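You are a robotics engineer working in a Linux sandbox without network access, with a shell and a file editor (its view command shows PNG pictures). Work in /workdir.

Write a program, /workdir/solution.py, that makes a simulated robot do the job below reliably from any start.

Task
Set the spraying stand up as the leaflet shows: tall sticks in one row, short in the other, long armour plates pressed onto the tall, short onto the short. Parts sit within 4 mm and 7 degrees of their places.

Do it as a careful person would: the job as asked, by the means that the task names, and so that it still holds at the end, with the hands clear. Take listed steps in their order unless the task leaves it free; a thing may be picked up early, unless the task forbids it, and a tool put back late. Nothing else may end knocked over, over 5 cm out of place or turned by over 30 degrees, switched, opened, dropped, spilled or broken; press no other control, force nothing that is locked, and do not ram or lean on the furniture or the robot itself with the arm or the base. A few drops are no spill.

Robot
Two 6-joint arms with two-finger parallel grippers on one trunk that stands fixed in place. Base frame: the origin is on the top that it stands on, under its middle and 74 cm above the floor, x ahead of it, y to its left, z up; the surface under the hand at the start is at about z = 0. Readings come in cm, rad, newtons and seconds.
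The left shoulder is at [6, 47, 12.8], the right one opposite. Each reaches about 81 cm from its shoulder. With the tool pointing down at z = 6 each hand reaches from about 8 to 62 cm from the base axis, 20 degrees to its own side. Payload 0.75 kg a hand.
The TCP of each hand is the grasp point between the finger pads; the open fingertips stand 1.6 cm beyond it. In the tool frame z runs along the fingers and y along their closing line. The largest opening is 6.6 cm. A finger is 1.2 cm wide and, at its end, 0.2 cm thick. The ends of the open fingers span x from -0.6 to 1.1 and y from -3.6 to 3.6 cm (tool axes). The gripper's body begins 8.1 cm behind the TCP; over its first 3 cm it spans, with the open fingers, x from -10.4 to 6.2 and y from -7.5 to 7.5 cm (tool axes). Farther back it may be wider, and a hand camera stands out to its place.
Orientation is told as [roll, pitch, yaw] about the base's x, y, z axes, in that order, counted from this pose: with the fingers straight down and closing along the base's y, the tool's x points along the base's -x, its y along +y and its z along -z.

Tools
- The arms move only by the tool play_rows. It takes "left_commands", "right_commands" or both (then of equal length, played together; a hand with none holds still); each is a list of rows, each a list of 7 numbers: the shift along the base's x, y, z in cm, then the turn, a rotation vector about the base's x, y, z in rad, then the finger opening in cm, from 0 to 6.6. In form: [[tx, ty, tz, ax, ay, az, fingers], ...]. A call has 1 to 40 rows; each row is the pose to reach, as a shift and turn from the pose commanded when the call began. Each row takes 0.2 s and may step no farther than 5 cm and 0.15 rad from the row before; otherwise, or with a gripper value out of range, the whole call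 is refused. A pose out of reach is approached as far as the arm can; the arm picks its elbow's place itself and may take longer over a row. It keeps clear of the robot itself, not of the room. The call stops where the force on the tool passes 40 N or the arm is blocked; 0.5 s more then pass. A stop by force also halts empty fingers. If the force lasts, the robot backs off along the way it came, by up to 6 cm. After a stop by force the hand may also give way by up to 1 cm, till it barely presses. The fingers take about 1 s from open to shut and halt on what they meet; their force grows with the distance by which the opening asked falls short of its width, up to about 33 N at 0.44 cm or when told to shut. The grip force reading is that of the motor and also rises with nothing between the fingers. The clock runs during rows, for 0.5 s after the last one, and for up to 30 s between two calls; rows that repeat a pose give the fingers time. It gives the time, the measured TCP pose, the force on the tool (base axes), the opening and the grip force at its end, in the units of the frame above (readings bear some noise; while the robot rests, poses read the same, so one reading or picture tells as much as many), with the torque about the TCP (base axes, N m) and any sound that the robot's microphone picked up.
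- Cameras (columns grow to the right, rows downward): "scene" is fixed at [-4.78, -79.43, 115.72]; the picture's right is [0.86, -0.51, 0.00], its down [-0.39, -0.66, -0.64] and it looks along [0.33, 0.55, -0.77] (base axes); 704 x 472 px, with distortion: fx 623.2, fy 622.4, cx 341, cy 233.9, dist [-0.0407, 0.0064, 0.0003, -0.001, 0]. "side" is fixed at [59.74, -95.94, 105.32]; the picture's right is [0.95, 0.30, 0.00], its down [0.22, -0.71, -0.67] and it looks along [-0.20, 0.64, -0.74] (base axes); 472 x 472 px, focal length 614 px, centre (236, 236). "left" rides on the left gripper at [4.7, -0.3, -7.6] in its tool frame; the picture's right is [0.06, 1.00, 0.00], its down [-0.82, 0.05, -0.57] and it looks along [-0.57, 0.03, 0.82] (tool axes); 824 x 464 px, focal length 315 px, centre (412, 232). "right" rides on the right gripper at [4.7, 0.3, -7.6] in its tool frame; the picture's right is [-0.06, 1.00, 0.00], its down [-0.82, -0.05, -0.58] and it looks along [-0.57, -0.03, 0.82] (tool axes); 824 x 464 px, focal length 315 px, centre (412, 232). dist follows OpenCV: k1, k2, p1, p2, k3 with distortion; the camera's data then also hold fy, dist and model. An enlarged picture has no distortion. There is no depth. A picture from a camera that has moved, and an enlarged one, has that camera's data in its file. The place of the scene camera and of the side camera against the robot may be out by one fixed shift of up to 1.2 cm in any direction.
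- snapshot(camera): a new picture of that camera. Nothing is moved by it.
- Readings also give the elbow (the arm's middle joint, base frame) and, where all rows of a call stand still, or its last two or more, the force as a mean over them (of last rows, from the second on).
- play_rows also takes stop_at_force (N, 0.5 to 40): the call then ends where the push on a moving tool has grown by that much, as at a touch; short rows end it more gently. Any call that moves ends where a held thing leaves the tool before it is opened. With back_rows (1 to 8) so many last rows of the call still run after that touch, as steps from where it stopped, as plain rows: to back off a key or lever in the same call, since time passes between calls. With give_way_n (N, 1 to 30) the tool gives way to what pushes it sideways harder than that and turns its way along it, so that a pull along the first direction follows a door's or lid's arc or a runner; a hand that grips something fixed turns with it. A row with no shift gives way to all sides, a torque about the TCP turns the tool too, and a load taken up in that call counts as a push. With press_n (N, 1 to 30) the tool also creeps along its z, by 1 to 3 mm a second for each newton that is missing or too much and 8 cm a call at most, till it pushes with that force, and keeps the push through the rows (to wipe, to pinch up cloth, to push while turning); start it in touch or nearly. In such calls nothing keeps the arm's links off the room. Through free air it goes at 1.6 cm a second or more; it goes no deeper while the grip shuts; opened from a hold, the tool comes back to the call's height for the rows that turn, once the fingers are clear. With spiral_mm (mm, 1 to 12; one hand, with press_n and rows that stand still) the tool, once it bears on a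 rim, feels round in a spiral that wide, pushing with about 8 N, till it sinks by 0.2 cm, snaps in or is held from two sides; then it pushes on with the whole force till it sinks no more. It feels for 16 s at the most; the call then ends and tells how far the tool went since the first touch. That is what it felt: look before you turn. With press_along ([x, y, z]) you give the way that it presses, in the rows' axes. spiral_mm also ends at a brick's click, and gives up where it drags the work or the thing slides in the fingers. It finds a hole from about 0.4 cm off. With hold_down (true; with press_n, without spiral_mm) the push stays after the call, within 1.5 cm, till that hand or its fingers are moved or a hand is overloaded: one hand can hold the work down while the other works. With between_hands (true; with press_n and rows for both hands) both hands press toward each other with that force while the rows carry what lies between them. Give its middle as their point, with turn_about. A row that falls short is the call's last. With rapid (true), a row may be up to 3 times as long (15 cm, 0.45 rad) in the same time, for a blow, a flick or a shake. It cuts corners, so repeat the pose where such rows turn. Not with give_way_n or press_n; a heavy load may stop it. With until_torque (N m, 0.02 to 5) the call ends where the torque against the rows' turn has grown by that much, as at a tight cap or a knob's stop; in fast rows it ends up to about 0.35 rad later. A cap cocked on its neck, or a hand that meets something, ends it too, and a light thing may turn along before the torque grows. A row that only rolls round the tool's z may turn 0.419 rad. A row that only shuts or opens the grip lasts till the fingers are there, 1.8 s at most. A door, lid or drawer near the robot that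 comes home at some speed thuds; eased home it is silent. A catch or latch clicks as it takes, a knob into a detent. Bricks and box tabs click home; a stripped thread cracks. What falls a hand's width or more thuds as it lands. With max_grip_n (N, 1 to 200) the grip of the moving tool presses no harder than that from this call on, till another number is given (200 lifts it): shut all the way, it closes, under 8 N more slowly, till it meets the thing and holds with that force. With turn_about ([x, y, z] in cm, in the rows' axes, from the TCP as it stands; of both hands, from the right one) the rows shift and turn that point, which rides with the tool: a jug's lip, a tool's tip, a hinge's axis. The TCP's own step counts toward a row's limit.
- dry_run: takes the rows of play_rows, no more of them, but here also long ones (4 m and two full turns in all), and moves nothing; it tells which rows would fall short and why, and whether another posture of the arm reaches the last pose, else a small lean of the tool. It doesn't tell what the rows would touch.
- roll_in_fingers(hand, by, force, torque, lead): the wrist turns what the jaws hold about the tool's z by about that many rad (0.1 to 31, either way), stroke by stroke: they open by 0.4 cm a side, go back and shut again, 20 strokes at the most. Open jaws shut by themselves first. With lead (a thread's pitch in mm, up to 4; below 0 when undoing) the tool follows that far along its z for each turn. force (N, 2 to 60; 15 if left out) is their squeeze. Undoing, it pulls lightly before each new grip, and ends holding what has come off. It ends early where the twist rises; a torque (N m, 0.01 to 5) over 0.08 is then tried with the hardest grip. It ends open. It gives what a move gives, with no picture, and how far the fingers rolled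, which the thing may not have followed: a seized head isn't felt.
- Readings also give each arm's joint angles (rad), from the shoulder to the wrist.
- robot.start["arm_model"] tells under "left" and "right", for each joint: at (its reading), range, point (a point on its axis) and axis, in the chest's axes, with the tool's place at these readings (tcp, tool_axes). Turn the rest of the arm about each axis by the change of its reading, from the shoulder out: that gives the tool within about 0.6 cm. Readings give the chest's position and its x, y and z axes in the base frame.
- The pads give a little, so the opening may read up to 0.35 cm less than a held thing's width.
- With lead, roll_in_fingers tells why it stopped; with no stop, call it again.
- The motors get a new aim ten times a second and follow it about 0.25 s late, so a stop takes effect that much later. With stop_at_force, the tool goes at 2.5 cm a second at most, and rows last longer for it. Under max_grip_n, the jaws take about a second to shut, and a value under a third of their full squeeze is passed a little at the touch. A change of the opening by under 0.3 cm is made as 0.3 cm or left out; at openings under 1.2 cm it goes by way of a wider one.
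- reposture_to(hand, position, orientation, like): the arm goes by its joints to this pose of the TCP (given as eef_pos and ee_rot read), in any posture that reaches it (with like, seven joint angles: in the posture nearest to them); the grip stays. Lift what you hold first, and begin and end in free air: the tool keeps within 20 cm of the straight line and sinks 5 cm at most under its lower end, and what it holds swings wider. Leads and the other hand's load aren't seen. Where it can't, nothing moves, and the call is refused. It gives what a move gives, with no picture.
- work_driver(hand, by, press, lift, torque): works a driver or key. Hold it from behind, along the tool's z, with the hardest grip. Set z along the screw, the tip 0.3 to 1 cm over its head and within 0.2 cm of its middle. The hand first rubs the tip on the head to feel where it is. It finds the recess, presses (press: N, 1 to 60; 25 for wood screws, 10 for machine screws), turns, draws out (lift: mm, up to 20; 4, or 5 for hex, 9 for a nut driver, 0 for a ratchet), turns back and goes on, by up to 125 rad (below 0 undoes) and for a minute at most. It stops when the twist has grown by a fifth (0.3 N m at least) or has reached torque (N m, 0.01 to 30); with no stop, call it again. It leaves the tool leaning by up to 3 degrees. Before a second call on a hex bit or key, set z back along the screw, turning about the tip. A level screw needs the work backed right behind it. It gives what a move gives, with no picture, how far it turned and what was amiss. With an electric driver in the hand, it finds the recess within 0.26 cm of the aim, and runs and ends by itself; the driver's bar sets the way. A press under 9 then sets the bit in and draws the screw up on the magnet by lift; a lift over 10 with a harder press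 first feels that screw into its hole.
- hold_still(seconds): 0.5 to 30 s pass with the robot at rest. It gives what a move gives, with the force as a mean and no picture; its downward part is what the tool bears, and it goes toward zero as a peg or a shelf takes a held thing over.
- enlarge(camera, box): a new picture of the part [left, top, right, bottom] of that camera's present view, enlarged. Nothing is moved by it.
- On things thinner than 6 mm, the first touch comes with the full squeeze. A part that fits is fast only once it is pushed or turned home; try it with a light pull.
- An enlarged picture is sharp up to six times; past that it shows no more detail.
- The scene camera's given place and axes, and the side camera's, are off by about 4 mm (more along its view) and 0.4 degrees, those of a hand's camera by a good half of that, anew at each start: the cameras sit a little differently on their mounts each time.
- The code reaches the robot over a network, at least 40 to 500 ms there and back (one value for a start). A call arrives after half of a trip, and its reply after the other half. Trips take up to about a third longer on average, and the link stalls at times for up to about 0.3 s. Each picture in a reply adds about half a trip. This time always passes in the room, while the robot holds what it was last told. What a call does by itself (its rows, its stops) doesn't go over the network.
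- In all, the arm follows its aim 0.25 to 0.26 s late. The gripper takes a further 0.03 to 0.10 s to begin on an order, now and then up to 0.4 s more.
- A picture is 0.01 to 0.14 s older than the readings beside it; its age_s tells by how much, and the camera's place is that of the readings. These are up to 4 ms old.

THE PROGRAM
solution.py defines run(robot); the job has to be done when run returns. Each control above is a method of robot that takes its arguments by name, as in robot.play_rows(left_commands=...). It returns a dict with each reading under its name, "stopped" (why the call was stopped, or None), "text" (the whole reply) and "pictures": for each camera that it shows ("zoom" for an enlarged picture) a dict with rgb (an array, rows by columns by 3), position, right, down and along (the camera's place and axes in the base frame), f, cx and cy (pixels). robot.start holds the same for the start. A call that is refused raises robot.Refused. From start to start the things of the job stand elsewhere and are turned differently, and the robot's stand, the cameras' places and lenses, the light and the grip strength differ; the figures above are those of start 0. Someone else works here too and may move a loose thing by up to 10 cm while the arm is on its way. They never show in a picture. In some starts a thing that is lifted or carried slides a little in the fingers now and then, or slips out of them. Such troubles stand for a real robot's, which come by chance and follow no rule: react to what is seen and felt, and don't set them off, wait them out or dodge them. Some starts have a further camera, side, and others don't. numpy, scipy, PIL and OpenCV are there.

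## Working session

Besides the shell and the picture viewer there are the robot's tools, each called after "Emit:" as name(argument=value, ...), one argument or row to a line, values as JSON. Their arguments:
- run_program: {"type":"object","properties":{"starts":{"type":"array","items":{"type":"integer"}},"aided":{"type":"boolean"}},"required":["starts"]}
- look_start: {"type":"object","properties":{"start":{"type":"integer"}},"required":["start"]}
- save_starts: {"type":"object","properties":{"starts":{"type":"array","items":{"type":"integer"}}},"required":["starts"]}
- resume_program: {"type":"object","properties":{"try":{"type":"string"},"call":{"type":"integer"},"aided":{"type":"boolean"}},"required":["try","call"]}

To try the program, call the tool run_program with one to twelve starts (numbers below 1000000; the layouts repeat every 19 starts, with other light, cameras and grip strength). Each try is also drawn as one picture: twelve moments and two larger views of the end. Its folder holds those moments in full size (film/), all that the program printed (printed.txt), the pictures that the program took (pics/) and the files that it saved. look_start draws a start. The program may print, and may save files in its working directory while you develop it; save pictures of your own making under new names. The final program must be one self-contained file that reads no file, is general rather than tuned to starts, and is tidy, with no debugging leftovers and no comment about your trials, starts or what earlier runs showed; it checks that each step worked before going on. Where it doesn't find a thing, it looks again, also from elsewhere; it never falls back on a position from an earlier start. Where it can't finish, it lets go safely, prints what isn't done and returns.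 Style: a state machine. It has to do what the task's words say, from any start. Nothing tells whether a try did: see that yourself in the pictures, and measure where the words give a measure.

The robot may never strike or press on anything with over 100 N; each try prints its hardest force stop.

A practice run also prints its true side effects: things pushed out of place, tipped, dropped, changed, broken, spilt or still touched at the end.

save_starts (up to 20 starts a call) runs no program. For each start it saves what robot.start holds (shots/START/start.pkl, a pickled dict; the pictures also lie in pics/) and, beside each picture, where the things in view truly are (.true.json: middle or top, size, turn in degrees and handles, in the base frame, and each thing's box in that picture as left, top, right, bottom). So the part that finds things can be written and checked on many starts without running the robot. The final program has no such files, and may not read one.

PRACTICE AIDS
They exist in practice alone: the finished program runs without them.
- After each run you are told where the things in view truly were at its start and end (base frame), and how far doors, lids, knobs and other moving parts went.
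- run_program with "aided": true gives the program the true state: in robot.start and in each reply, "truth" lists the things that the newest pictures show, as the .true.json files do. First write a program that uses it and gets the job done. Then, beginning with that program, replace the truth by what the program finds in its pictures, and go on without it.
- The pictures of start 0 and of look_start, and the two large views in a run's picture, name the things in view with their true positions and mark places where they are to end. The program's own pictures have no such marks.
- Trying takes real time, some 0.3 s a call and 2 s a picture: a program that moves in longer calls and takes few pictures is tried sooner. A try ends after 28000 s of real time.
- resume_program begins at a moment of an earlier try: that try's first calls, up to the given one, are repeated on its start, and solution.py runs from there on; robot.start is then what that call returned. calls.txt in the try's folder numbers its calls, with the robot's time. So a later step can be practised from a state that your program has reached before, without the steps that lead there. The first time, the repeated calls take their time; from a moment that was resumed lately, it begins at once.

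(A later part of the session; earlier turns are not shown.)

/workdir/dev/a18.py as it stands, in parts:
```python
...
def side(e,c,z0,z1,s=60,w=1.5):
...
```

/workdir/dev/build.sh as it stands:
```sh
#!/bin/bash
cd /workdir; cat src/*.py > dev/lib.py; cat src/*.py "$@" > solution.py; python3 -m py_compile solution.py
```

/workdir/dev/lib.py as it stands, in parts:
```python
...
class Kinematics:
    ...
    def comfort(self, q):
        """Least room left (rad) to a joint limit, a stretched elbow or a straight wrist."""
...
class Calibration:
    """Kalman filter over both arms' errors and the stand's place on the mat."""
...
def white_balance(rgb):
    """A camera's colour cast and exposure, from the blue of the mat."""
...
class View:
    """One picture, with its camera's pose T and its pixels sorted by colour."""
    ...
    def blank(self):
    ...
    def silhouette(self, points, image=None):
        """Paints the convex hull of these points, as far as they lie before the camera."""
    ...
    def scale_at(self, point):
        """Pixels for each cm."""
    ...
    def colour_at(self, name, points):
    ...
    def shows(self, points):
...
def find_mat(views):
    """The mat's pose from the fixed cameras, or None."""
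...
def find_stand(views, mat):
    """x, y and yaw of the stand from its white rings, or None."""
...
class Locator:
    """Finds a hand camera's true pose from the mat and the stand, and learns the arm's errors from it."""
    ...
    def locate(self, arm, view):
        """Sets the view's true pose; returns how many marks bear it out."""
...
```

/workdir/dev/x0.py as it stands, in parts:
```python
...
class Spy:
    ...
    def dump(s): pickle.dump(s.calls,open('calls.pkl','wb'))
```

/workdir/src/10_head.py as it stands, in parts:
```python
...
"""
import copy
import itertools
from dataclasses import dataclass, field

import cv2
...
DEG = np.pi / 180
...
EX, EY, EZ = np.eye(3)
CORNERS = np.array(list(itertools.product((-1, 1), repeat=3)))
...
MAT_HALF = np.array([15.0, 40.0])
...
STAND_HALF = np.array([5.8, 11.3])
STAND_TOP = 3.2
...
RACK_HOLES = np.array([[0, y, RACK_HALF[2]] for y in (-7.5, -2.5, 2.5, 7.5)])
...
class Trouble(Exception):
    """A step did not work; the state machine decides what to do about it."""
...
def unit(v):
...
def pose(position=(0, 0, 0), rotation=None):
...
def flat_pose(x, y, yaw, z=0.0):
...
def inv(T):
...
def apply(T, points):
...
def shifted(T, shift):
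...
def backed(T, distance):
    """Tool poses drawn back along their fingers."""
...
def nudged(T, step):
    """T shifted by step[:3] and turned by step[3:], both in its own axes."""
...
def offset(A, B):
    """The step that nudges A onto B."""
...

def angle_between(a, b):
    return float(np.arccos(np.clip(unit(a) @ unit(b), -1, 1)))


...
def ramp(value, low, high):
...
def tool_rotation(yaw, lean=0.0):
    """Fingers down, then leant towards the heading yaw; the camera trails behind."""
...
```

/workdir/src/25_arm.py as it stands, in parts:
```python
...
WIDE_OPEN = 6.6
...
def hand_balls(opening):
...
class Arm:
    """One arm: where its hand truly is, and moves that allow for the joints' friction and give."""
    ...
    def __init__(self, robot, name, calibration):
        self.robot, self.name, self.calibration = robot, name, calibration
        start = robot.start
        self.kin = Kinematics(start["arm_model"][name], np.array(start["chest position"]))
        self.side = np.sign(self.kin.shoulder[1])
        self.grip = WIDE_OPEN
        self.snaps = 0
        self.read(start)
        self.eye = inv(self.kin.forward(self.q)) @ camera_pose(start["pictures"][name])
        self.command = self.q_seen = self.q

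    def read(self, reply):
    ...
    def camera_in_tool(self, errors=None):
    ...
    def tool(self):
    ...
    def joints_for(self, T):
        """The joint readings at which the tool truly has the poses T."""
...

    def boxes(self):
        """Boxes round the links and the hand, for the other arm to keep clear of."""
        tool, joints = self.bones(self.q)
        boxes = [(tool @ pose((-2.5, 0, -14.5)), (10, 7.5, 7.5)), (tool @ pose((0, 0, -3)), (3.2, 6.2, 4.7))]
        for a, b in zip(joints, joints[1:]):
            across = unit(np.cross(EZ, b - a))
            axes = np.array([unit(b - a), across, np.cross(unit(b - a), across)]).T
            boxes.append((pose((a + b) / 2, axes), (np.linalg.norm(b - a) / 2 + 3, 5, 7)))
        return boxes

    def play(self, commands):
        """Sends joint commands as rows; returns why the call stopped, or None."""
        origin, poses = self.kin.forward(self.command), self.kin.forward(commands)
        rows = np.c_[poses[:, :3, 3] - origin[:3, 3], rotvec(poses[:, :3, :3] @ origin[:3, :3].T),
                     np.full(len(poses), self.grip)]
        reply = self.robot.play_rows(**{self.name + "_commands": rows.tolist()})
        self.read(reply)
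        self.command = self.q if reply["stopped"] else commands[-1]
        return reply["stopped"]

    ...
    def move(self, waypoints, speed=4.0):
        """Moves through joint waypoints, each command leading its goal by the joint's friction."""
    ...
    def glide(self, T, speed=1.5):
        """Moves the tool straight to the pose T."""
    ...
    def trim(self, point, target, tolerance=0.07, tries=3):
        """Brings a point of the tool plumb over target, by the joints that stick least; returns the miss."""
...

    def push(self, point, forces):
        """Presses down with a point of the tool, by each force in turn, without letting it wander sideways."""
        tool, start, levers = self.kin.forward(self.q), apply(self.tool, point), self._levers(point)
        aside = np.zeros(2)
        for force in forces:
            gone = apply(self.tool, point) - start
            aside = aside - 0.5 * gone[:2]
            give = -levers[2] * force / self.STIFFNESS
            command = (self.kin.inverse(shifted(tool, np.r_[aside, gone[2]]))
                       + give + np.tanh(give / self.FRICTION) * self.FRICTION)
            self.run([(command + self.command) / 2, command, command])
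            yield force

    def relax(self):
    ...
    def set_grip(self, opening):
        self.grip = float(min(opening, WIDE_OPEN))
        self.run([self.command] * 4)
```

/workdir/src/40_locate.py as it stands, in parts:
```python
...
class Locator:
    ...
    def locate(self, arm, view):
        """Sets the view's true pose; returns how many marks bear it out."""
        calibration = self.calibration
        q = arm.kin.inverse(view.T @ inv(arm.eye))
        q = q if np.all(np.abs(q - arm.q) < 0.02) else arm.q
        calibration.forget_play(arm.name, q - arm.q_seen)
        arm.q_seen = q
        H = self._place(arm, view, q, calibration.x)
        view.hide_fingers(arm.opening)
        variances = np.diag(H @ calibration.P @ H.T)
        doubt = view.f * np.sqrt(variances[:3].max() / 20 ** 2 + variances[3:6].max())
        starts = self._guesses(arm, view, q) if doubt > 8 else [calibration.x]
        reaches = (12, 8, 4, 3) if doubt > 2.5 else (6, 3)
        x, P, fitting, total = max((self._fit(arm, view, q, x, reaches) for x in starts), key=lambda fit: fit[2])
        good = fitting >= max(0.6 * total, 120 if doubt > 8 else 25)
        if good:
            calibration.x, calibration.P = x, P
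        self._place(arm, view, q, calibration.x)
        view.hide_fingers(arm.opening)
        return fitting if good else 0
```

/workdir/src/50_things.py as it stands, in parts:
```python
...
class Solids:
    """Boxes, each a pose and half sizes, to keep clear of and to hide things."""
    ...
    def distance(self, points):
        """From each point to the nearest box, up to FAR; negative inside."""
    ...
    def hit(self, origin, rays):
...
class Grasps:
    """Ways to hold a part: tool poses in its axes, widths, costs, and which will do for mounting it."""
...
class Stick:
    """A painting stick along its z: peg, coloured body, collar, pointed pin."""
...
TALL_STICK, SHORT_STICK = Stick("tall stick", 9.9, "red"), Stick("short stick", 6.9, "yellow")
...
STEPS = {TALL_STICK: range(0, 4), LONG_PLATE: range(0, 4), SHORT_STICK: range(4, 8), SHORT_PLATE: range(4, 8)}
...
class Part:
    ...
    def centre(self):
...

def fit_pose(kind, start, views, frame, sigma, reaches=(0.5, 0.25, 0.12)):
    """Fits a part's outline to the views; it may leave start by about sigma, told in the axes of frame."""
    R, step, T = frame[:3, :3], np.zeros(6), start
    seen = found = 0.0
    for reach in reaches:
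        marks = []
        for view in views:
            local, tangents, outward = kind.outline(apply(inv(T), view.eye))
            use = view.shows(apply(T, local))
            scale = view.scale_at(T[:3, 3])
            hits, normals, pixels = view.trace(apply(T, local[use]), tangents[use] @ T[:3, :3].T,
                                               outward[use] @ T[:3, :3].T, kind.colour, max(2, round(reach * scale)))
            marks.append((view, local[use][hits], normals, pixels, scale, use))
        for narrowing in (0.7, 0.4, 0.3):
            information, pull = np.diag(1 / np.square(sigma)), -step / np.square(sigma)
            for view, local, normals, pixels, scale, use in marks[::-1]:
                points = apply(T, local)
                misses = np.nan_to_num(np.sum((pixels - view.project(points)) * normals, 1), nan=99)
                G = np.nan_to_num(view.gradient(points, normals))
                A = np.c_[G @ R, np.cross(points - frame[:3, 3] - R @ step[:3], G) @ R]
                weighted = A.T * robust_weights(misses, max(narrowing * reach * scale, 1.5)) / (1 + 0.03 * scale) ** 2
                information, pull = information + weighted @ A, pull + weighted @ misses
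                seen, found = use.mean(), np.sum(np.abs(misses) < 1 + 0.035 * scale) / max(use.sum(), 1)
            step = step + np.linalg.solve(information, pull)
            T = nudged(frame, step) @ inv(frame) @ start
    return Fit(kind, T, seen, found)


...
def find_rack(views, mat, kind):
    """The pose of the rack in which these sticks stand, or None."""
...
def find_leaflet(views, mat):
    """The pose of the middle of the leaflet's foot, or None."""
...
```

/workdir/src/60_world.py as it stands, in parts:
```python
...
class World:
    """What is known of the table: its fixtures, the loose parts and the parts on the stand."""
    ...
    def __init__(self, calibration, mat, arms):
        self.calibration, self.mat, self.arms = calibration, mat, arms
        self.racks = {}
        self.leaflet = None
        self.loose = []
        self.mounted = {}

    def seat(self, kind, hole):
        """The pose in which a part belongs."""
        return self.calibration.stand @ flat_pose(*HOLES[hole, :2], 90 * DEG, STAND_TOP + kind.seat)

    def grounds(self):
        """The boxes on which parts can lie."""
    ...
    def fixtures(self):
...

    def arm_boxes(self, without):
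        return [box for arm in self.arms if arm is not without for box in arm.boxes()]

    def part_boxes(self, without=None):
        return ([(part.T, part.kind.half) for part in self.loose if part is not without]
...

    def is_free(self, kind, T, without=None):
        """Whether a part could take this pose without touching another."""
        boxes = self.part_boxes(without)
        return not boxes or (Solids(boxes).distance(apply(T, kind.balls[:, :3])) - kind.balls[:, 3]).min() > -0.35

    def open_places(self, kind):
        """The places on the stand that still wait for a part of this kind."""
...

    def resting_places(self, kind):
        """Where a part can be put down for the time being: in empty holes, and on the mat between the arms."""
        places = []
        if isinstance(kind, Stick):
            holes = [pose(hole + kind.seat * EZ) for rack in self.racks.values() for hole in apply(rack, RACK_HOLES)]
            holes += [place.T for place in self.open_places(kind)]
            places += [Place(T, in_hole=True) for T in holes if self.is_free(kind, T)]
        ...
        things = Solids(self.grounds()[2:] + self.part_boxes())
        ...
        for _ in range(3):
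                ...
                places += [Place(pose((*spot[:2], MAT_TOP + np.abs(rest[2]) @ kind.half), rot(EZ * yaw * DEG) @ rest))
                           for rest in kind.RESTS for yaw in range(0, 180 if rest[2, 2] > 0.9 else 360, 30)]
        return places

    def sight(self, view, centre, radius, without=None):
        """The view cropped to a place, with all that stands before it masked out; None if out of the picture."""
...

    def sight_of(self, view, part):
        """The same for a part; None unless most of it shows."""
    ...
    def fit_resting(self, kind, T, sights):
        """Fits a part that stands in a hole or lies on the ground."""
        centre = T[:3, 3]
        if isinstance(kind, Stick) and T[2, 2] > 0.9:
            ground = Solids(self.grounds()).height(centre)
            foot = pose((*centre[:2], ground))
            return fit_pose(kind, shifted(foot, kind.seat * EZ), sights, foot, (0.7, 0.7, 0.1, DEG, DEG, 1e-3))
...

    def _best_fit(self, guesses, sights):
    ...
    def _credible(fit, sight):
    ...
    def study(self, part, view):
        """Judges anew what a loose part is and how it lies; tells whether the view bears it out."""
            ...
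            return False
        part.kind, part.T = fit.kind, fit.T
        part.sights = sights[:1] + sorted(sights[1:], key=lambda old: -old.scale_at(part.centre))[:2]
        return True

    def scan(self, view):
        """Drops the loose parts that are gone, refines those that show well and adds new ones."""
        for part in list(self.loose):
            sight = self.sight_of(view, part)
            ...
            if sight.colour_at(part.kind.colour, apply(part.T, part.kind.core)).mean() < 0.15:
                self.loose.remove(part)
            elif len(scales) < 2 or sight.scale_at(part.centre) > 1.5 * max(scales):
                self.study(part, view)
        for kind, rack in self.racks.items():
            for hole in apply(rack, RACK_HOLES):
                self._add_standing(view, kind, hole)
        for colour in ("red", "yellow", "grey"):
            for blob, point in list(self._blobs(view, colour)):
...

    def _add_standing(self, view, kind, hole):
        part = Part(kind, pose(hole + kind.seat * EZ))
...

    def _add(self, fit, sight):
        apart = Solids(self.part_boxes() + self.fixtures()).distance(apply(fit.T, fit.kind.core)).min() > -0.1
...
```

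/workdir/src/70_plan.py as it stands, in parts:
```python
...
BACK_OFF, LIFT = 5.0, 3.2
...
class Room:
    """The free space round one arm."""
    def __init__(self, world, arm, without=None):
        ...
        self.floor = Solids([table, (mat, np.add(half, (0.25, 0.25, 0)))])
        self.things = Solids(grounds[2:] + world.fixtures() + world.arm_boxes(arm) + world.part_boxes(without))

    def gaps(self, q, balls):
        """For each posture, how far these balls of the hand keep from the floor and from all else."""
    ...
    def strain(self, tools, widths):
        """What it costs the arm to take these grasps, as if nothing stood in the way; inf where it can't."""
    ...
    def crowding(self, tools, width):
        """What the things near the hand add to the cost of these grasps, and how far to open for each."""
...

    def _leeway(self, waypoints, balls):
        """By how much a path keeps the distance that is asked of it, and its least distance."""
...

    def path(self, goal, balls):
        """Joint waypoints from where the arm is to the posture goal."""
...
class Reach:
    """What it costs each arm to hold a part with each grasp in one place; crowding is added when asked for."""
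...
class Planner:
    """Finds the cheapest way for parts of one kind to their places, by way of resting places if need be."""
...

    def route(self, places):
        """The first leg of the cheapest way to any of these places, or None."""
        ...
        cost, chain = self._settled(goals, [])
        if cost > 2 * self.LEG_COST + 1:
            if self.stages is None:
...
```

View /workdir/shots/9/pics/000_side.png

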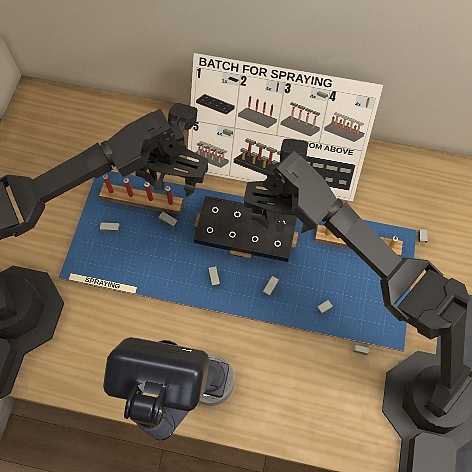

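```bash
cd /workdir; python3 - <<'E'
p='/workdir/src/25_arm.py';s=open(p).read()
a=s.index('    def boxes(self)');b=s.index('    def play(self')
s=s[:a]+s[b:]
s=s.replace("self.run([self.command] * 4)","self.run([self.command] * 3)")
s=s.replace('''    def push(self, point, forces):''','''    def settle(self, T, point, speed=1.0):
        """Glides to the pose T and brings a point of the tool to its place there; returns the miss."""
        target = apply(T, point)
        for _ in range(2):
            self.glide(T, speed)
            if abs(apply(self.tool, point)[2] - target[2]) < 0.12:
                break
        self.trim(point, target)
        return np.linalg.norm(apply(self.tool, point) - target)

    def push(self, point, forces):''')
open(p,'w').write(s)
p='/workdir/src/10_head.py';s=open(p).read()
s=s.replace("import copy\nimport itertools\n","import copy\nimport enum\nimport itertools\n")
s=s.replace('''def angle_between(a, b):''','''def is_near(A, B, distance, angle):
    step = offset(A, B)
    return np.linalg.norm(step[:3]) < distance and np.linalg.norm(step[3:]) < angle


def angle_between(a, b):''')
open(p,'w').write(s)
p='/workdir/src/70_plan.py';s=open(p).read()
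s=s.replace("world.fixtures() + world.arm_boxes(arm) + ","world.fixtures() + ")
s=s.replace('''    def _leeway(self''','''    def opening_for(self, tool, width):
        """How far to open for this one grasp; None if it can't be taken."""
        if np.isfinite(self.strain(tool[None], width)[0]):
            costs, openings = self.crowding(tool[None], width)
            if np.isfinite(costs[0]):
                return openings[0]
        return None

    def _leeway(self''')
s+='''def find_vantage(world, points, weights, at_work, random):
    """The arm and the tool pose from which most of these weighted points show, or None."""
    count, solids, best = 400, world.solids(), (0.0, None)
    targets = points[random.choice(len(points), count, p=weights / weights.sum())]
    tools = np.array([pose(target, tool_rotation(random.uniform(-np.pi, np.pi), random.uniform(-15, 40) * DEG))
                      for target in targets])
    for arm in world.arms:
        camera = arm.camera_in_tool()
        aims = apply(camera, np.outer(random.uniform(16, 25, count), unit((0, -0.3, 1))))
        poses = shifted(tools, -np.einsum("nij,nj->ni", tools[:, :3, :3], aims))
        q = arm.joints_for(poses)
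        use = arm.kin.comfort(q) > 0.1
        poses, q, cameras = poses[use], q[use], poses[use] @ camera
        x, y, z = np.moveaxis((points - cameras[:, None, :3, 3]) @ cameras[:, :3, :3], -1, 0)
        clear_of_fingers = (y < -0.15 * z) | (np.abs(x) < 0.28 * z)
        worth = weights * ramp(z, 55, 20) * (np.abs(x) < 1.15 * z) * (np.abs(y) < 0.65 * z) * clear_of_fingers
        worth *= (1 + 0.3 * (arm is at_work)) / (1 + 0.08 * np.abs(q - arm.q).max(-1, keepdims=True))
        ranking = np.argsort(-worth.sum(1))[:40]
        if len(ranking):
            roomy = np.minimum(*Room(world, arm).gaps(q[ranking], hand_balls(WIDE_OPEN))) > 2
            for k in ranking[roomy][:12]:
                eye = cameras[k, :3, 3]
                score = np.sum(worth[k] * (solids.hit(eye, points - eye) > 0.95))
                best = max(best, (score, (arm, poses[k])), key=lambda entry: entry[0])
    return best[1]


'''
open(p,'w').write(s)

p='/workdir/src/60_world.py';s=open(p).read()
s=s.replace('''    def arm_boxes(self, without):
        return [box for arm in self.arms if arm is not without for box in arm.boxes()]

''','')
s=s.replace('''        self.mounted = {}

''','''        self.mounted = {}
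        self.cells = np.mgrid[self.TABLE_LOW[0]:self.TABLE_HIGH[0]:2.5, self.TABLE_LOW[1]:self.TABLE_HIGH[1]:2.5,
                              0:1].reshape(3, -1).T
        self.unseen = np.zeros(len(self.cells))

''',1)
s=s.replace('''    def sight(self, view''','''    def missing(self, kind):
        """How many parts of this kind are neither mounted nor known to lie somewhere."""
        return len(self.open_places(kind)) - sum(part.kind is kind for part in self.loose)

    def suspect(self, point=None):
        """Marks the table as worth another search: most of all round this point, else round the mat."""
        self.cells[:, 2] = Solids(self.grounds()).height(self.cells) + 0.8
        if point is None:
            away = np.linalg.norm(np.maximum(np.abs(apply(inv(self.mat), self.cells))[:, :2] - MAT_HALF, 0), axis=1)
        else:
            away = np.linalg.norm(self.cells[:, :2] - point[:2], axis=1)
        exposed = Solids(self.fixtures()).hit(self.cells + 40 * EZ, -EZ) > 40
        self.unseen = np.maximum(self.unseen, exposed / (1 + (away / 9) ** 2) ** 1.5)

    def _cover(self, view):
        rays = self.cells - view.eye
        shown = view.shows(self.cells) & (self.solids().hit(view.eye, rays) > 1)
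        self.unseen *= 1 - 0.95 * shown * ramp(rays @ view.T[:3, 2], 55, 20)

    def sight(self, view''')
s=s.replace('''        centre = T[:3, 3]
        if isinstance(kind, Stick) and T[2, 2] > 0.9:''','''        centre = T[:3, 3]
        if isinstance(kind, Plate) and centre[2] > STAND_TOP + kind.seat - 1:
            return fit_pose(kind, T, sights, pose(centre), (0.3, 0.3, 0.2, 2 * DEG, 2 * DEG, 0.5))
        if isinstance(kind, Stick) and T[2, 2] > 0.9:''')
s=s.replace('''        part.kind, part.T = fit.kind, fit.T
''','''        part.kind, part.T = fit.kind, closest_twin(fit.kind, fit.T, part.T)
''')
s=s.replace('''    def scan(self, view):
        """Drops the loose parts that are gone, refines those that show well and adds new ones."""
''','''    def verify(self, mount, view):
        """Whether a mounted part is where it belongs, in whatever turn; None if the view does not tell."""
        part, seat = self.mounted[mount], self.seat(*mount)
        part.T = seat
        sight = self.sight_of(view, part)
        if sight is None or sight.scale_at(part.centre) < 10:
            return None
        turns = (0, -20, 20, -45, 45, 70, -70) if isinstance(part.kind, Plate) else (0,)
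        fit = self._best_fit([(part.kind, seat @ flat_pose(0, 0, turn * DEG)) for turn in turns], [sight])
        if not self._credible(fit, sight):
            return None if sight.colour_at(part.kind.colour, apply(seat, part.kind.core)).mean() > 0.3 else False
        part.T = closest_twin(part.kind, fit.T, seat)
        return np.linalg.norm(part.centre - seat[:3, 3]) < 0.6

    def scan(self, view):
        """Drops the loose parts that are gone, refines those that show well and adds new ones."""
        self._cover(view)
''')
s=s.replace('''                self.loose.remove(part)
''','''                self.loose.remove(part)
                self.suspect(part.centre)
''')
a=s.index("        for kind, rack in self.racks.items():\n            for hole in apply(rack, RACK_HOLES):\n                self._add_standing")
b=s.index('        for colour in ("red", "yellow", "grey"):')
s=s[:a]+s[b:]
a=s.index("    def _add_standing");b=s.index("    def _add(self")
s=s[:a]+'''    def add_rack(self, kind, rack, views):
        """Takes in a rack and the sticks that stand in it, and sets the rack right by them."""
        self.racks[kind] = rack
        parts = [Part(kind, pose(hole + kind.seat * EZ)) for hole in apply(rack, RACK_HOLES)]
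        self.loose += parts
        shifts = []
        for part in parts:
            sights = [sight for sight in (self.sight_of(view, part) for view in views) if sight is not None]
            part.sights = sorted(sights, key=lambda sight: -sight.scale_at(part.centre))[:3]
            if part.sights:
                fit = self.fit_resting(kind, part.T, part.sights)
                shifts.append(fit.T[:3, 3] - part.centre)
                part.T = fit.T
        if shifts:
            self.racks[kind] = shifted(rack, np.median(shifts, 0) * [1, 1, 0])

'''+s[b:]
open(p,'w').write(s)

p='/workdir/src/50_things.py';s=open(p).read()
s=s.replace('''def fit_pose(kind''','''def closest_twin(kind, T, other):
    """Of the poses in which the part looks as in T, the one that is turned least from the other."""
    twins = T @ kind.SYMMETRIES
    return twins[np.einsum("nij,ij->n", twins[:, :3, :3], other[:3, :3]).argmax()]


def fit_pose(kind''')
open(p,'w').write(s)
E
cat > src/80_hold.py <<'E'
# ------------------------------------------------------- a part in the fingers

class Hold:
    """A part between the fingers; T is its pose in the tool's axes."""
    PADS = pose((0.15, 0, 0.9))

    def __init__(self, arm, part, width):
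        self.arm, self.part, self.kind, self.width = arm, part, part.kind, width
        self.T = inv(arm.tool) @ part.T
        self.T[1, 3] = 0.0
        self.attempts = 0

    @property
    def lost(self):
        return self.arm.opening < 0.6

    @property
    def square(self):
        """Whether the opening is what the part's width lets expect."""
        return abs(self.arm.opening + 0.12 - self.width) < 0.14

    @property
    def firm(self):
        """Whether the part is held so that it can be mounted."""
        return isinstance(self.kind, Stick) or (abs(self.T[1, 1]) > np.cos(7 * DEG) and self.T[2, 2] < -0.5
                                                and abs(apply(inv(self.T), self.PADS[:3, 3])[0]) < 1.0)

    @property
    def foot(self):
        """The middle of the part's underside, in the tool's axes."""
        return apply(self.T, -self.kind.half * EZ)

    def balls(self):
        own = np.c_[apply(self.T, self.kind.balls[:, :3]), self.kind.balls[:, 3]]
        return np.vstack([hand_balls(self.width), own])

    def measure(self, view):
        """Fits the part's pose in the fingers anew, and hides it in the view; tells whether it showed."""
        pads = view.tool @ self.PADS
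        whole = copy.copy(view)
        whole.masks = dict(view.masks, free=np.pad(~view.blank()[2:-2, 2:-2], 2))
        askew = 1.5 * DEG if self.square else 15 * DEG
        sigma = (0.25, 0.25, 0.25, askew, 8 * DEG, askew)

        def fitted(step):
            start = nudged(pads, np.array(step, float)) @ inv(self.PADS) @ self.T
            return fit_pose(self.kind, start, [whole], pads, sigma, (0.6, 0.4, 0.2, 0.1))

        fit = fitted([0] * 6)
        if fit.found < 0.8:
            steps = [(x, 0, z, 0, turn * DEG, 0) for x in (-0.7, 0, 0.7) for z in (-0.7, 0, 0.7, 1.5)
                     for turn in (-25, 0, 25)]
            other = max(map(fitted, steps), key=lambda fit: fit.found * fit.seen)
            fit = other if other.found * other.seen > fit.found * fit.seen + 0.08 else fit
        self.fit = fit
        if fit.found > 0.5:
            self.T = inv(view.tool) @ fit.T
        box = apply(view.tool @ self.T, CORNERS * (self.kind.half + 0.3))
        view.masks["free"] = view.masks["free"] & ~view.silhouette(box)
        return fit.found > 0.5


E
cat > src/90_job.py <<'E'
# -------------------------------------------------------- the state machine

class State(enum.Enum):
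    ORIENT = "calibrate the arms and find the fixtures"
    CHOOSE = "decide which part goes where next"
    SEARCH = "look for parts that are not accounted for"
    APPROACH = "hover over the part and measure it"
    GRIP = "close the fingers on the part"
    CARRY = "bring the part over its place"
    ALIGN = "line the part up just above its place"
    INSERT = "put a stick into its hole"
    PRESS = "press a plate onto its stick"
    THUMB = "press a stiff plate home with the shut fingers"
    SET_DOWN = "lay a part on the mat"
    TURN = "turn a mounted plate into line"
    RELEASE = "let go and draw back"
    CHECK = "see that the part is where it was put"
    INSPECT = "look over the whole stand"
    RECOVER = "get clear after a step went wrong"
    FINISH = "park the arms and report"


class Job:
    # Tool poses for the first looks, for the left arm: offset from the mat's middle, yaw and lean in degrees.
    SURVEY = [((0, 37, 25), -90, -10), ((-8, 25, 22), 0, -15), ((-10, 20, 20), -180, -5),
              ((4, 17, 20), -70, 5), ((-6, 22, 17), -45, 20), ((6, 32, 20), 40, 0)]
    MAX_TROUBLES, MAX_SEARCHES, MAX_STATES = 40, 14, 1500
    TURN_TOLERANCE = 3 * DEG

    def __init__(self, robot):
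        self.robot = robot
        self.random = np.random.default_rng(0)
        self.world = self.arm = self.leg = self.hold = self.place = None
        self.goal = None
        self.troubles = self.searches = self.inspections = 0
        self.cleared = set()

    def run(self):
        state = State.ORIENT
        for count in itertools.count():
            if state is State.FINISH or count > self.MAX_STATES:
                return self.finish()
            state = self.step(state)

    def step(self, state):
        try:
            return getattr(self, state.name.lower())()
        except (Trouble, self.robot.Refused) as trouble:
            print(f"Could not {state.value}: {trouble}")
            self.troubles += 1
            return State.FINISH if state is State.ORIENT or self.troubles > self.MAX_TROUBLES else State.RECOVER

    # Helpers

    def look(self):
        reply = self.robot.snapshot(camera=self.arm.name)
        self.arm.read(reply)
        picture = reply["pictures"][self.arm.name]
        if self.balance[self.arm.name] is None:
            self.balance[self.arm.name] = white_balance(picture["rgb"])
        balance = self.balance[self.arm.name]
        view = View(picture, self.balance["scene"] if balance is None else balance)
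        view.marks = self.locator.locate(self.arm, view)
        return view

    def travel(self, T, opening=None):
        arm = self.arm
        balls = self.hold.balls() if self.hold else hand_balls(max(arm.opening, opening))
        waypoints = Room(self.world, arm).path(arm.joints_for(T), balls)
        arm.grip = arm.grip if self.hold else opening
        arm.move(waypoints)

    def park(self):
        self.travel(pose(self.arm.kin.shoulder + (27, 0, 11), tool_rotation(0, 10 * DEG)), self.arm.grip)

    def use(self, arm):
        """Makes this arm the one at work; the other one waits at its own side."""
        if self.arm not in (None, arm):
            self.park()
        self.arm = arm

    def look_at(self, points, weights):
        vantage = find_vantage(self.world, points, weights, self.arm, self.random)
        if vantage is None:
            return None
        self.use(vantage[0])
        self.travel(vantage[1], WIDE_OPEN)
        return self.look()

    def survey(self, arm, jitter):
        self.use(arm)
        views = []
        for shift, yaw, lean in self.SURVEY:
            position = self.world.mat[:3, 3] + np.multiply(shift, (1, arm.side, 1))
            position[:2] += self.random.uniform(-jitter, jitter, 2)
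            self.travel(pose(position, tool_rotation(yaw * arm.side * DEG, lean * DEG)), WIDE_OPEN)
            views.append(self.look())
        return [view for view in views if view.marks]

    def find_fixtures(self, views):
        """Seeks in these views what is not found yet; tells whether all is known now."""
        world = self.world
        if not self.locator.stand_known:
            stand = find_stand(views, world.mat)
            if stand is not None:
                world.calibration.x[:3], self.locator.stand_known = stand, True
        for kind in (TALL_STICK, SHORT_STICK):
            rack = None if kind in world.racks else find_rack(views, world.mat, kind)
            if rack is not None:
                world.add_rack(kind, rack, views)
        world.leaflet = find_leaflet(views, world.mat)
        return self.locator.stand_known and len(world.racks) == 2

    def blocked_later(self):
        """A leg that moves a plate from where the growing rows would wall it in, or None."""
        world, later = self.world, copy.copy(self.world)
        stand = Solids([(world.calibration.stand, (*STAND_HALF, STAND_TOP))])
        for part in world.loose:
            earlier = list(STEPS)[:list(STEPS).index(part.kind)]
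            pending = [place for kind in earlier for place in world.open_places(kind)]
            if isinstance(part.kind, Stick) or not pending or part in self.cleared or stand.distance(part.centre) > 5.9:
                continue
            later.loose = [other for other in world.loose if other.kind not in earlier]
            later.mounted = {**world.mounted, **{place.mount: place for place in pending}}
            now, then = (Planner(state, part.kind, [part]).route(state.resting_places(part.kind), direct=True)
                         for state in (world, later))
            if now and (then is None or then.cost > now.cost + 1.5) and part.failures < 3:
                return Planner(world, part.kind, [part]).route(world.resting_places(part.kind, upright=True)) or now
            self.cleared.add(part)
        return None

    def next_leg(self, kind):
        """The next leg towards the place that is hardest to fill, or the one that is begun."""
        world = self.world
        parts = [part for part in world.loose if part.kind is kind and part.failures < 5]
        planner = Planner(world, kind, parts)
        places = [place for place in world.open_places(kind) if world.is_free(kind, place.T)]
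        for choice in ([place for place in places if place.mount == self.goal], places):
            routes = [(leg, place) for place in choice for leg in [planner.route([place])] if leg]
            if routes:
                leg, place = max(routes, key=lambda route: route[0].cost)
                self.goal = place.mount
                return leg
        in_the_way = [part for part in parts if not all(world.is_free(kind, place.T, only=part)
                                                        for place in world.open_places(kind))]
        return Planner(world, kind, in_the_way).route(world.resting_places(kind))

    def place_pose(self):
        """The pose in which the held part is to be let go."""
        return (self.world.seat(*self.place.mount) if self.place.mount else self.place.T) @ self.turn

    def measure_hold(self):
        view = self.look()
        if self.hold.lost or not self.hold.measure(view):
            raise Trouble(f"the {self.hold.kind.name} does not show in the fingers")
        return view

    def height_over_place(self):
        return (self.arm.tool @ self.hold.T)[2, 3] - self.place_pose()[2, 3]

    # States

    def orient(self):
        pictures = self.robot.start["pictures"]
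        self.balance = {name: white_balance(picture["rgb"]) for name, picture in pictures.items()}
        fixed = [name for name in ("scene", "side") if self.balance.get(name) is not None]
        mat = find_mat([View(pictures[name], self.balance[name]) for name in fixed]) if fixed else None
        if mat is None:
            raise Trouble("the mat does not show")
        calibration = Calibration(("left", "right"), np.r_[mat[:2, 3], 0])
        self.world = World(calibration, mat, [Arm(self.robot, name, calibration) for name in ("left", "right")])
        self.locator = Locator(calibration, mat)
        for arm in self.world.arms[::-1]:
            self.use(arm)
        views = {arm: [] for arm in self.world.arms}
        for turn in range(6):
            arm = self.world.arms[turn % 2]
            views[arm] = views[arm][-3:] + self.survey(arm, 3.0 * (turn > 1))
            seen = sum(views.values(), [])
            if turn == 0 and seen:
                stand = find_stand(seen, mat)
                if stand is not None:
                    calibration.x[:3], self.locator.stand_known = stand, True
            if min(map(len, views.values())) >= 3 and self.find_fixtures(seen):
                self.world.suspect()
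                for view in seen:
                    self.world.scan(view)
                return State.CHOOSE
        raise Trouble("the stand or a rack of sticks does not show")

    def choose(self):
        world = self.world
        kind = next((kind for kind in STEPS if world.open_places(kind)), None)
        if kind is None:
            return State.INSPECT
        if any(world.missing(kind) > 0 for kind in STEPS) and self.searches < self.MAX_SEARCHES:
            return State.SEARCH
        self.leg = self.blocked_later() or self.next_leg(kind)
        if self.leg is None:
            self.searches = 0
            world.suspect()
            raise Trouble(f"no {kind.name} is in sight and in reach")
        return State.APPROACH

    def search(self):
        world = self.world
        self.searches += 1
        doubtful = [part.centre + 0.7 * EZ for part in world.loose if isinstance(part.kind, Plate)
                    and max((sight.scale_at(part.centre) for sight in part.sights), default=0) < 12]
        view = self.look_at(np.vstack([world.cells, *doubtful]), np.r_[world.unseen + 1e-6, [3.0] * len(doubtful)])
        if view is not None:
            world.scan(view)
        if all(world.missing(kind) <= 0 for kind in STEPS):
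            self.searches = 0
        return State.CHOOSE

    def approach(self):
        leg, world = self.leg, self.world
        part, kind, room = leg.part, leg.part.kind, None
        self.use(leg.arm)
        for _ in range(3):
            hover = backed(part.T @ leg.grasp, BACK_OFF)
            self.travel(hover, leg.opening)
            view = self.look()
            shown = world.study(part, view)
            world.scan(view)
            if not shown:
                world.forget(part)
                return State.CHOOSE
            leg.opening = Room(world, self.arm, part).opening_for(part.T @ leg.grasp, leg.width)
            if part.kind is not kind or leg.opening is None:
                break
            if is_near(hover, backed(part.T @ leg.grasp, BACK_OFF), 1.0, 8 * DEG):
                return State.GRIP
        part.failures += 0.4
        return State.CHOOSE

    def grip(self):
        leg, arm, part = self.leg, self.arm, self.leg.part
        part.failures += 1
        arm.grip, before = leg.opening, part.T
        arm.glide(backed(part.T @ leg.grasp, 2.2))
        if not self.world.study(part, self.look()) or not is_near(before, part.T, 0.6, 10 * DEG):
            raise Trouble(f"the {part.kind.name} is not where it was")
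        if arm.settle(part.T @ leg.grasp, Hold.PADS[:3, 3]) > 0.5:
            raise Trouble(f"the fingers do not get down to the {part.kind.name}")
        hold = Hold(arm, part, leg.width)
        arm.set_grip(0)
        if not leg.width - 0.45 < arm.opening < leg.width + 0.6:
            raise Trouble(f"the fingers closed to {arm.opening} cm on a {part.kind.name}")
        self.hold, self.place = hold, leg.place
        if part not in self.world.loose:
            return State.TURN
        self.world.loose.remove(part)
        arm.glide(shifted(arm.tool, LIFT * EZ), speed=1.0)
        return State.CARRY

    def carry(self):
        hold, world = self.hold, self.world
        self.measure_hold()
        room, grasps = Room(world, self.arm), Grasps([(inv(hold.T), hold.width, 0.0, hold.firm)])
        places = []
        if hold.attempts < 4:
            places = [self.place] + (world.open_places(hold.kind) if self.place.mount else [])
        for place in places + world.resting_places(hold.kind):
            on_mat = not (place.mount or place.in_hole)
            reach = Reach([room], hold.kind, place, grasps, hold.kind.SETTLING if on_mat else (0,))
            reach.check(0, 0)
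            if np.isfinite(reach.best[0, 0]) and world.is_free(hold.kind, place.T):
                chosen, self.opening = reach.choices[0, 0]
                self.place, self.turn = place, inv(place.T) @ chosen
                self.travel(shifted(chosen @ inv(hold.T), LIFT * EZ))
                return State.ALIGN
        raise Trouble(f"the {hold.kind.name} can't be put anywhere as it is held")

    def align(self):
        hold, arm, place = self.hold, self.arm, self.place
        hold.attempts += 1
        before = hold.T
        self.world.scan(self.measure_hold())
        if not is_near(before, hold.T, 0.8, 8 * DEG) or not self.world.is_free(hold.kind, place.T):
            return State.CARRY
        if not (place.mount or place.in_hole):
            return State.SET_DOWN
        stick = isinstance(hold.kind, Stick)
        gap = 0.5 + (Stick.PEG if stick else Stick.PIN)
        arm.glide(shifted(self.place_pose() @ inv(hold.T), gap * EZ), speed=1.0)
        self.measure_hold()
        if arm.trim(hold.foot, self.place_pose()[:3, 3]) > 0.2:
            raise Trouble(f"the {hold.kind.name} does not come over its place")
        return State.INSERT if stick else State.PRESS

    def insert(self):
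        hold, arm = self.hold, self.arm
        arm.glide(shifted(arm.tool, (0.2 - self.height_over_place()) * EZ), speed=0.5)
        if self.height_over_place() < 0.9:
            for _ in arm.push(hold.foot, (3, 6)):
                if self.height_over_place() < 0.0:
                    break
            arm.relax()
            self.measure_hold()
        if self.height_over_place() > 0.6:
            raise Trouble(f"the {hold.kind.name} does not go into its hole")
        return State.RELEASE

    def press(self):
        hold, arm = self.hold, self.arm
        snaps = arm.snaps
        arm.glide(shifted(arm.tool, (0.3 - self.height_over_place()) * EZ), speed=0.5)
        for force in arm.push(hold.foot, (3, 6, 9, 12, 14, 16, 18, 20, 22, 24, 26)):
            height = self.height_over_place()
            if arm.snaps > snaps or height < -0.45 or (force >= 6 and height > 0.65):
                break
        arm.relax()
        self.home = arm.snaps > snaps
        if not self.home:
            self.measure_hold()
            if not is_near(arm.tool @ hold.T, self.place_pose(), 0.5, 10 * DEG):
                raise Trouble(f"the {hold.kind.name} does not go onto its pin")
        return State.RELEASE

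    def thumb(self):
        raise Trouble("not written")

    def set_down(self):
        self.arm.settle(shifted(self.place_pose() @ inv(self.hold.T), 0.08 * EZ), self.hold.T[:3, 3])
        return State.RELEASE

    def turn_(self):
        raise Trouble("not written")

    def release(self):
        arm, part, place = self.arm, self.hold.part, self.place
        self.hold, part.T, part.sights, part.failures = None, place.T, [], 0
        if place.mount:
            self.world.mounted[place.mount] = part
        else:
            self.world.loose.append(part)
        arm.set_grip(self.opening)
        arm.glide(backed(arm.tool, BACK_OFF))
        return State.CHECK

    def check(self):
        world, mount = self.world, self.place.mount
        view = self.look()
        if mount:
            there = world.verify(mount, view)
            print(mount[0].name, mount[1], there, offset(world.seat(*mount), world.mounted[mount].T) * [1, 1, 1, 57, 57, 57])
            if there is False:
                del world.mounted[mount]
                world.suspect(self.place.T[:3, 3])
        world.scan(view)
        return State.CHOOSE

    def inspect(self):
        return State.FINISH

    def recover(self):
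        arm, hold = self.arm, self.hold
        if hold and not hold.lost:
            hold.attempts += 1
            if self.height_over_place() < LIFT - 0.5:
                arm.glide(shifted(arm.tool, (LIFT - max(self.height_over_place(), 0)) * EZ), speed=1.0)
            return State.CARRY
        if hold:
            self.hold, self.searches = None, 0
            self.world.suspect(arm.tool[:3, 3])
        arm.set_grip(max(arm.opening + 1.0, 3.0))
        if np.minimum(*Room(self.world, arm).gaps(arm.q, hand_balls(arm.opening))) < 1.5:
            arm.glide(backed(arm.tool, 4.0))
        self.world.scan(self.look())
        return State.CHOOSE

    def finish(self):
        if self.arm:
            self.park()
        undone = [f"{kind.name} {hole % 4 + 1}" for kind, holes in STEPS.items() for hole in holes
                  if self.world is None or (kind, hole) not in self.world.mounted]
        print("Not done: " + ", ".join(undone) if undone else "The stand is set up.")


def run(robot):
    Job(robot).run()
E
python3 - <<'E'
p='/workdir/src/60_world.py';s=open(p).read()
s=s.replace('''    def is_free(self, kind, T, without=None):
        """Whether a part could take this pose without touching another."""
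        boxes = self.part_boxes(without)
''','''    def is_free(self, kind, T, only=None):
        """Whether a part could take this pose without touching a loose one, or only this one."""
        boxes = [(part.T, part.kind.half) for part in self.loose if only in (None, part)]
''')
s=s.replace('''    def resting_places(self, kind):''','''    def resting_places(self, kind, upright=False):''')
s=s.replace('''                           for rest in kind.RESTS for yaw in range(0, 180 if rest[2, 2] > 0.9 else 360, 30)]
        return places
''','''                           for rest in kind.RESTS for yaw in range(0, 180 if rest[2, 2] > 0.9 else 360, 30)]
        places.sort(key=lambda place: place.T[2, 2] < 0.9)
        return [place for place in places if place.T[2, 2] > 0.9 or not upright]
''')
s=s.replace('''    def _cover(self''','''    def forget(self, part):
        if part in self.loose:
            self.loose.remove(part)
            self.suspect(part.centre)

    def _cover(self''')
s=s.replace('''                self.loose.remove(part)
                self.suspect(part.centre)
            elif''','''                self.forget(part)
            elif''')
open(p,'w').write(s)
p='/workdir/src/70_plan.py';s=open(p).read()
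s=s.replace("def route(self, places):","def route(self, places, direct=False):").replace("if cost > 2 * self.LEG_COST + 1:","if cost > 2 * self.LEG_COST + 1 and not direct:")
open(p,'w').write(s)
p='/workdir/src/90_job.py';s=open(p).read()
s=s.replace("self.turn =","self.twist =").replace("@ self.turn","@ self.twist").replace("self.place, self.turn","self.place, self.twist").replace("def turn_(","def turn(")
s=s.replace("        self.hold, self.place = hold, leg.place\n","        self.hold, self.place, self.twist = hold, leg.place, np.eye(4)\n")
open(p,'w').write(s)
E
cat > dev/dbg.py <<'E'


import pickle,time,traceback,builtins
np.set_printoptions(precision=2,suppress=True,linewidth=200)
class Spy:
    def __init__(s,robot): s.r=robot; s.calls=[]; s.start=robot.start; s.Refused=robot.Refused; s.last=robot.start
    def __getattr__(s,n):
        f=getattr(s.r,n)
        def g(**k):
            r=f(**k); s.last=r; s.calls.append((n,k,{a:b for a,b in r.items() if a not in('pictures','text')})); return r
        return g
class DevJob(Job):
    STOP=None
    def __init__(s,robot):
        super().__init__(robot);s.log=[];s.f=open('trace.txt','w');s.state=None;s.t0=time.time()
    def note(s,*a): builtins.print(*a,file=s.f,flush=True)
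    def step(s,state):
        s.state=state;t=time.process_time();n=len(s.robot.calls)
        new=super().step(state)
        x=''
        if state is State.CHOOSE and new is State.APPROACH:
            l=s.leg;x=f'{l.arm.name} {l.part.kind.name} {l.part.centre} up{l.part.T[2,:3]} w{l.width} -> {l.place.mount[1] if l.place.mount else l.place.T[:3,3]} cost {l.cost:.1f} z{(l.part.T@l.grasp)[:3,2]}'
        if state in(State.ORIENT,State.SEARCH) and s.world: x=str([s.world.missing(k) for k in STEPS])
        if s.hold and hasattr(s.hold,'fit'): x+=f' hold {s.hold.T[:3,3]} found {s.hold.fit.found:.2f} seen {s.hold.fit.seen:.2f} h {s.height_over_place():.2f}'
        s.note(f"{state.name}>{new.name} call {n}-{len(s.robot.calls)} look {len(s.log)} t {s.robot.last['t']} cpu {time.process_time()-t:.1f} {x}")
        if s.STOP and s.STOP(s): return State.FINISH
        return new
    def look(s):
        v=super().look();w=s.world;h=s.hold
        s.log.append(dict(state=s.state.name,call=len(s.robot.calls),arm=s.arm.name,T=v.T,tool=v.tool,q=s.arm.q,opening=s.arm.opening,marks=v.marks,stand=w.calibration.stand,mat=w.mat,bal=s.balance[s.arm.name],
            racks={k.name:r for k,r in w.racks.items()},leaflet=w.leaflet,loose=[(p.kind.name,p.T) for p in w.loose],mounted=[(k.name,i) for k,i in w.mounted],hold=h and (h.kind.name,h.T,h.width),
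            target=s.leg and (s.leg.part.kind.name,s.leg.part.T),truth=s.robot.last.get('truth'),x=w.calibration.x.copy()))
        return v
def run(robot):
    global print
    job=DevJob(Spy(robot));count=[0]
    def print(*a):
        job.note('##',*a)
        if isinstance(a[0],str) and a[0].startswith(('Could','Not','The')):
            count[0]+=1
            if count[0]<5 or not a[0].startswith('Could'): builtins.print(str(a[0])[:150])
    try: job.run()
    except Exception: builtins.print(traceback.format_exc()[-700:]);job.note(traceback.format_exc())
    finally:
        pickle.dump(job.log,open('log.pkl','wb'));pickle.dump(job.robot.calls,open('calls.pkl','wb'));job.f.close()
        builtins.print('real',round(time.time()-job.t0),'cpu',round(time.process_time()),'troubles',job.troubles)
E
cat > dev/stop.py <<'E'
Job.MAX_TROUBLES=5
E
dev/build.sh dev/dbg.py dev/stop.py; ls runs/012_start3/pics | head -5; head -5 runs/012_start3/calls.txt
```

```text
000_left.json
000_left.png
000_right.json
000_right.png
000_scene.json
1 5.0 s play_rows
2 8.6 s play_rows
3 9.0 s snapshot
4 13.3 s play_rows
5 13.6 s snapshot
```

Emit:
run_program(
  starts=[6,0],
  aided=true,
)

```text
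start 6: the program ran to its end; ended at 9 s after 3 calls; force stops 0; side effects: none; picture: runs/013_start6/film.png
truly, at the start (base frame, cm): tall painting stick middle [39.0, 19.0, 6.1], turned -90.0 degrees; tall painting stick middle [39.0, 24.0, 6.1], turned -90.0 degrees; tall painting stick middle [39.0, 29.0, 6.1], turned -90.0 degrees; tall painting stick middle [39.0, 34.0, 6.1], turned -90.0 degrees; short painting stick middle [39.0, -19.0, 4.6], turned -90.0 degrees; short painting stick middle [39.0, -24.0, 4.6], turned -90.0 degrees; short painting stick middle [39.0, -29.0, 4.6], turned -90.0 degrees; short painting stick middle [39.0, -34.0, 4.6], turned -90.0 degrees; long bent armour plate middle [26.3, -9.1, 1.5], turned 150.0 degrees; long bent armour plate middle [26.6, 39.2, 1.5], turned -12.0 degrees; long bent armour plate middle [22.6, 7.8, 1.5], turned -118.0 degrees; long bent armour plate middle [16.7, 16.4, 1.5], turned -46.0 degrees; short bent armour plate middle [26.5, -1.2, 1.5], turned 69.0 degrees; short bent armour plate middle [26.3, -34.2, 1.5], turned 84.0 degrees; short bent armour plate middle [23.0, -20.1, 1.5], turned -138.0 degrees; short bent armour plate middle [14.2, -23.9, 0.7], turned 74.0 degrees
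truly, at the end (base frame, cm): tall painting stick middle [39.0, 19.0, 6.1], turned -90.0 degrees; tall painting stick middle [39.0, 24.0, 6.1], turned -90.0 degrees; tall painting stick middle [39.0, 29.0, 6.1], turned -90.0 degrees; tall painting stick middle [39.0, 34.0, 6.1], turned -90.0 degrees; short painting stick middle [39.0, -19.0, 4.6], turned -90.0 degrees; short painting stick middle [39.0, -24.0, 4.6], turned -90.0 degrees; short painting stick middle [39.0, -29.0, 4.6], turned -90.0 degrees; short painting stick middle [39.0, -34.0, 4.6], turned -90.0 degrees; long bent armour plate middle [26.3, -9.1, 1.5], turned 150.0 degrees; long bent armour plate middle [26.6, 39.2, 1.5], turned -12.0 degrees; long bent armour plate middle [22.6, 7.8, 1.5], turned -118.0 degrees; long bent armour plate middle [16.7, 16.4, 1.5], turned -46.0 degrees; short bent armour plate middle [26.5, -1.2, 1.5], turned 69.0 degrees; short bent armour plate middle [26.3, -34.2, 1.5], turned 84.0 degrees; short bent armour plate middle [23.0, -20.1, 1.5], turned -138.0 degrees; short bent armour plate middle [14.2, -23.9, 0.7], turned 74.0 degrees
~~~~~~~~~~~~~~~~~~~~~~~~~^^
  File "solution.py", line 1836, in orient
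    views[arm] = views[arm][-3:] + self.survey(arm, 3.0 * (turn > 1))
                                   ~~~~~~~~~~~^^^^^^^^^^^^^^^^^^^^^^^
  File "solution.py", line 1755, in survey
    views.append(self.look())
                 ~~~~~~~~~^^
  File "solution.py", line 2070, in look
    v=super().look();w=s.world;h=s.hold
  File "solution.py", line 1715, in look
    self.arm.read(reply)
    ~~~~~~~~~~~~~^^^^^^^
  File "solution.py", line 307, in read
    angles = Rotation.from_euler("xyz", reply[self.name + "_ee_rot"]).as_matrix()
                                        ~~~~~^^^^^^^^^^^^^^^^^^^^^^^
KeyError: 'left_ee_rot'

real 9 cpu 2 troubles 0

start 0: the program ran to its end; ended at 8 s after 3 calls; force stops 0; side effects: none; picture: runs/013_start0/film.png
truly, at the start (base frame, cm): tall painting stick middle [44.0, 9.0, 6.1], turned -90.0 degrees; tall painting stick middle [44.0, 14.0, 6.1], turned -90.0 degrees; tall painting stick middle [44.0, 19.0, 6.1], turned -90.0 degrees; tall painting stick middle [44.0, 24.0, 6.1], turned -90.0 degrees; short painting stick middle [44.0, -29.0, 4.6], turned -90.0 degrees; short painting stick middle [44.0, -34.0, 4.6], turned -90.0 degrees; short painting stick middle [44.0, -39.0, 4.6], turned -90.0 degrees; short painting stick middle [44.0, -44.0, 4.6], turned -90.0 degrees; long bent armour plate middle [35.1, 4.6, 1.5], turned -14.0 degrees; long bent armour plate middle [48.5, 31.5, 1.0], turned -19.0 degrees; long bent armour plate middle [15.6, -7.0, 0.7], turned -141.0 degrees; long bent armour plate middle [25.6, 23.4, 1.5], turned 119.0 degrees; short bent armour plate middle [38.7, -24.5, 1.5], turned 83.0 degrees; short bent armour plate middle [46.2, -48.2, 1.5], turned 133.0 degrees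; short bent armour plate middle [23.2, -6.7, 1.5], turned 99.0 degrees; short bent armour plate middle [27.6, -32.7, 1.5], turned 81.0 degrees
truly, at the end (base frame, cm): tall painting stick middle [44.0, 9.0, 6.1], turned -90.0 degrees; tall painting stick middle [44.0, 14.0, 6.1], turned -90.0 degrees; tall painting stick middle [44.0, 19.0, 6.1], turned -90.0 degrees; tall painting stick middle [44.0, 24.0, 6.1], turned -90.0 degrees; short painting stick middle [44.0, -29.0, 4.6], turned -90.0 degrees; short painting stick middle [44.0, -34.0, 4.6], turned -90.0 degrees; short painting stick middle [44.0, -39.0, 4.6], turned -90.0 degrees; short painting stick middle [44.0, -44.0, 4.6], turned -90.0 degrees; long bent armour plate middle [35.1, 4.6, 1.5], turned -14.0 degrees; long bent armour plate middle [48.5, 31.5, 1.0], turned -19.0 degrees; long bent armour plate middle [15.6, -7.0, 0.7], turned -141.0 degrees; long bent armour plate middle [25.6, 23.4, 1.5], turned 119.0 degrees; short bent armour plate middle [38.7, -24.5, 1.5], turned 83.0 degrees; short bent armour plate middle [46.2, -48.2, 1.5], turned 133.0 degrees; short bent armour plate middle [23.2, -6.7, 1.5], turned 99.0 degrees; short bent armour plate middle [27.6, -32.7, 1.5], turned 81.0 degrees
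~~~~~~~~~~~~~~~~~~~~~~~~~^^
  File "solution.py", line 1836, in orient
    views[arm] = views[arm][-3:] + self.survey(arm, 3.0 * (turn > 1))
                                   ~~~~~~~~~~~^^^^^^^^^^^^^^^^^^^^^^^
  File "solution.py", line 1755, in survey
    views.append(self.look())
                 ~~~~~~~~~^^
  File "solution.py", line 2070, in look
    v=super().look();w=s.world;h=s.hold
  File "solution.py", line 1715, in look
    self.arm.read(reply)
    ~~~~~~~~~~~~~^^^^^^^
  File "solution.py", line 307, in read
    angles = Rotation.from_euler("xyz", reply[self.name + "_ee_rot"]).as_matrix()
                                        ~~~~~^^^^^^^^^^^^^^^^^^^^^^^
KeyError: 'left_ee_rot'

real 8 cpu 2 troubles 0
```

```bash
cd /workdir; python3 - <<'E'
p='/workdir/src/90_job.py';s=open(p).read()
s=s.replace('''        reply = self.robot.snapshot(camera=self.arm.name)
        self.arm.read(reply)
        picture = reply["pictures"][self.arm.name]
''','''        picture = self.robot.snapshot(camera=self.arm.name)["pictures"][self.arm.name]
''')
open(p,'w').write(s)
p='/workdir/src/40_locate.py';s=open(p).read()
s=s.replace("        q = q if np.all(np.abs(q - arm.q) < 0.02) else arm.q\n","        q = arm.q = q if np.all(np.abs(q - arm.q) < 0.02) else arm.q\n")
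open(p,'w').write(s)
p='/workdir/dev/dbg.py';s=open(p).read()
s=s.replace("s.robot.last['t']","s.robot.last.get('t')")
open(p,'w').write(s)
E
dev/build.sh dev/dbg.py dev/stop.py; wc -l src/*
```

```text
  139 src/10_head.py
  112 src/20_kin.py
  186 src/25_arm.py
  198 src/30_view.py
  174 src/40_locate.py
  281 src/50_things.py
  255 src/60_world.py
  251 src/70_plan.py
   62 src/80_hold.py
  381 src/90_job.py
 2039 total
```

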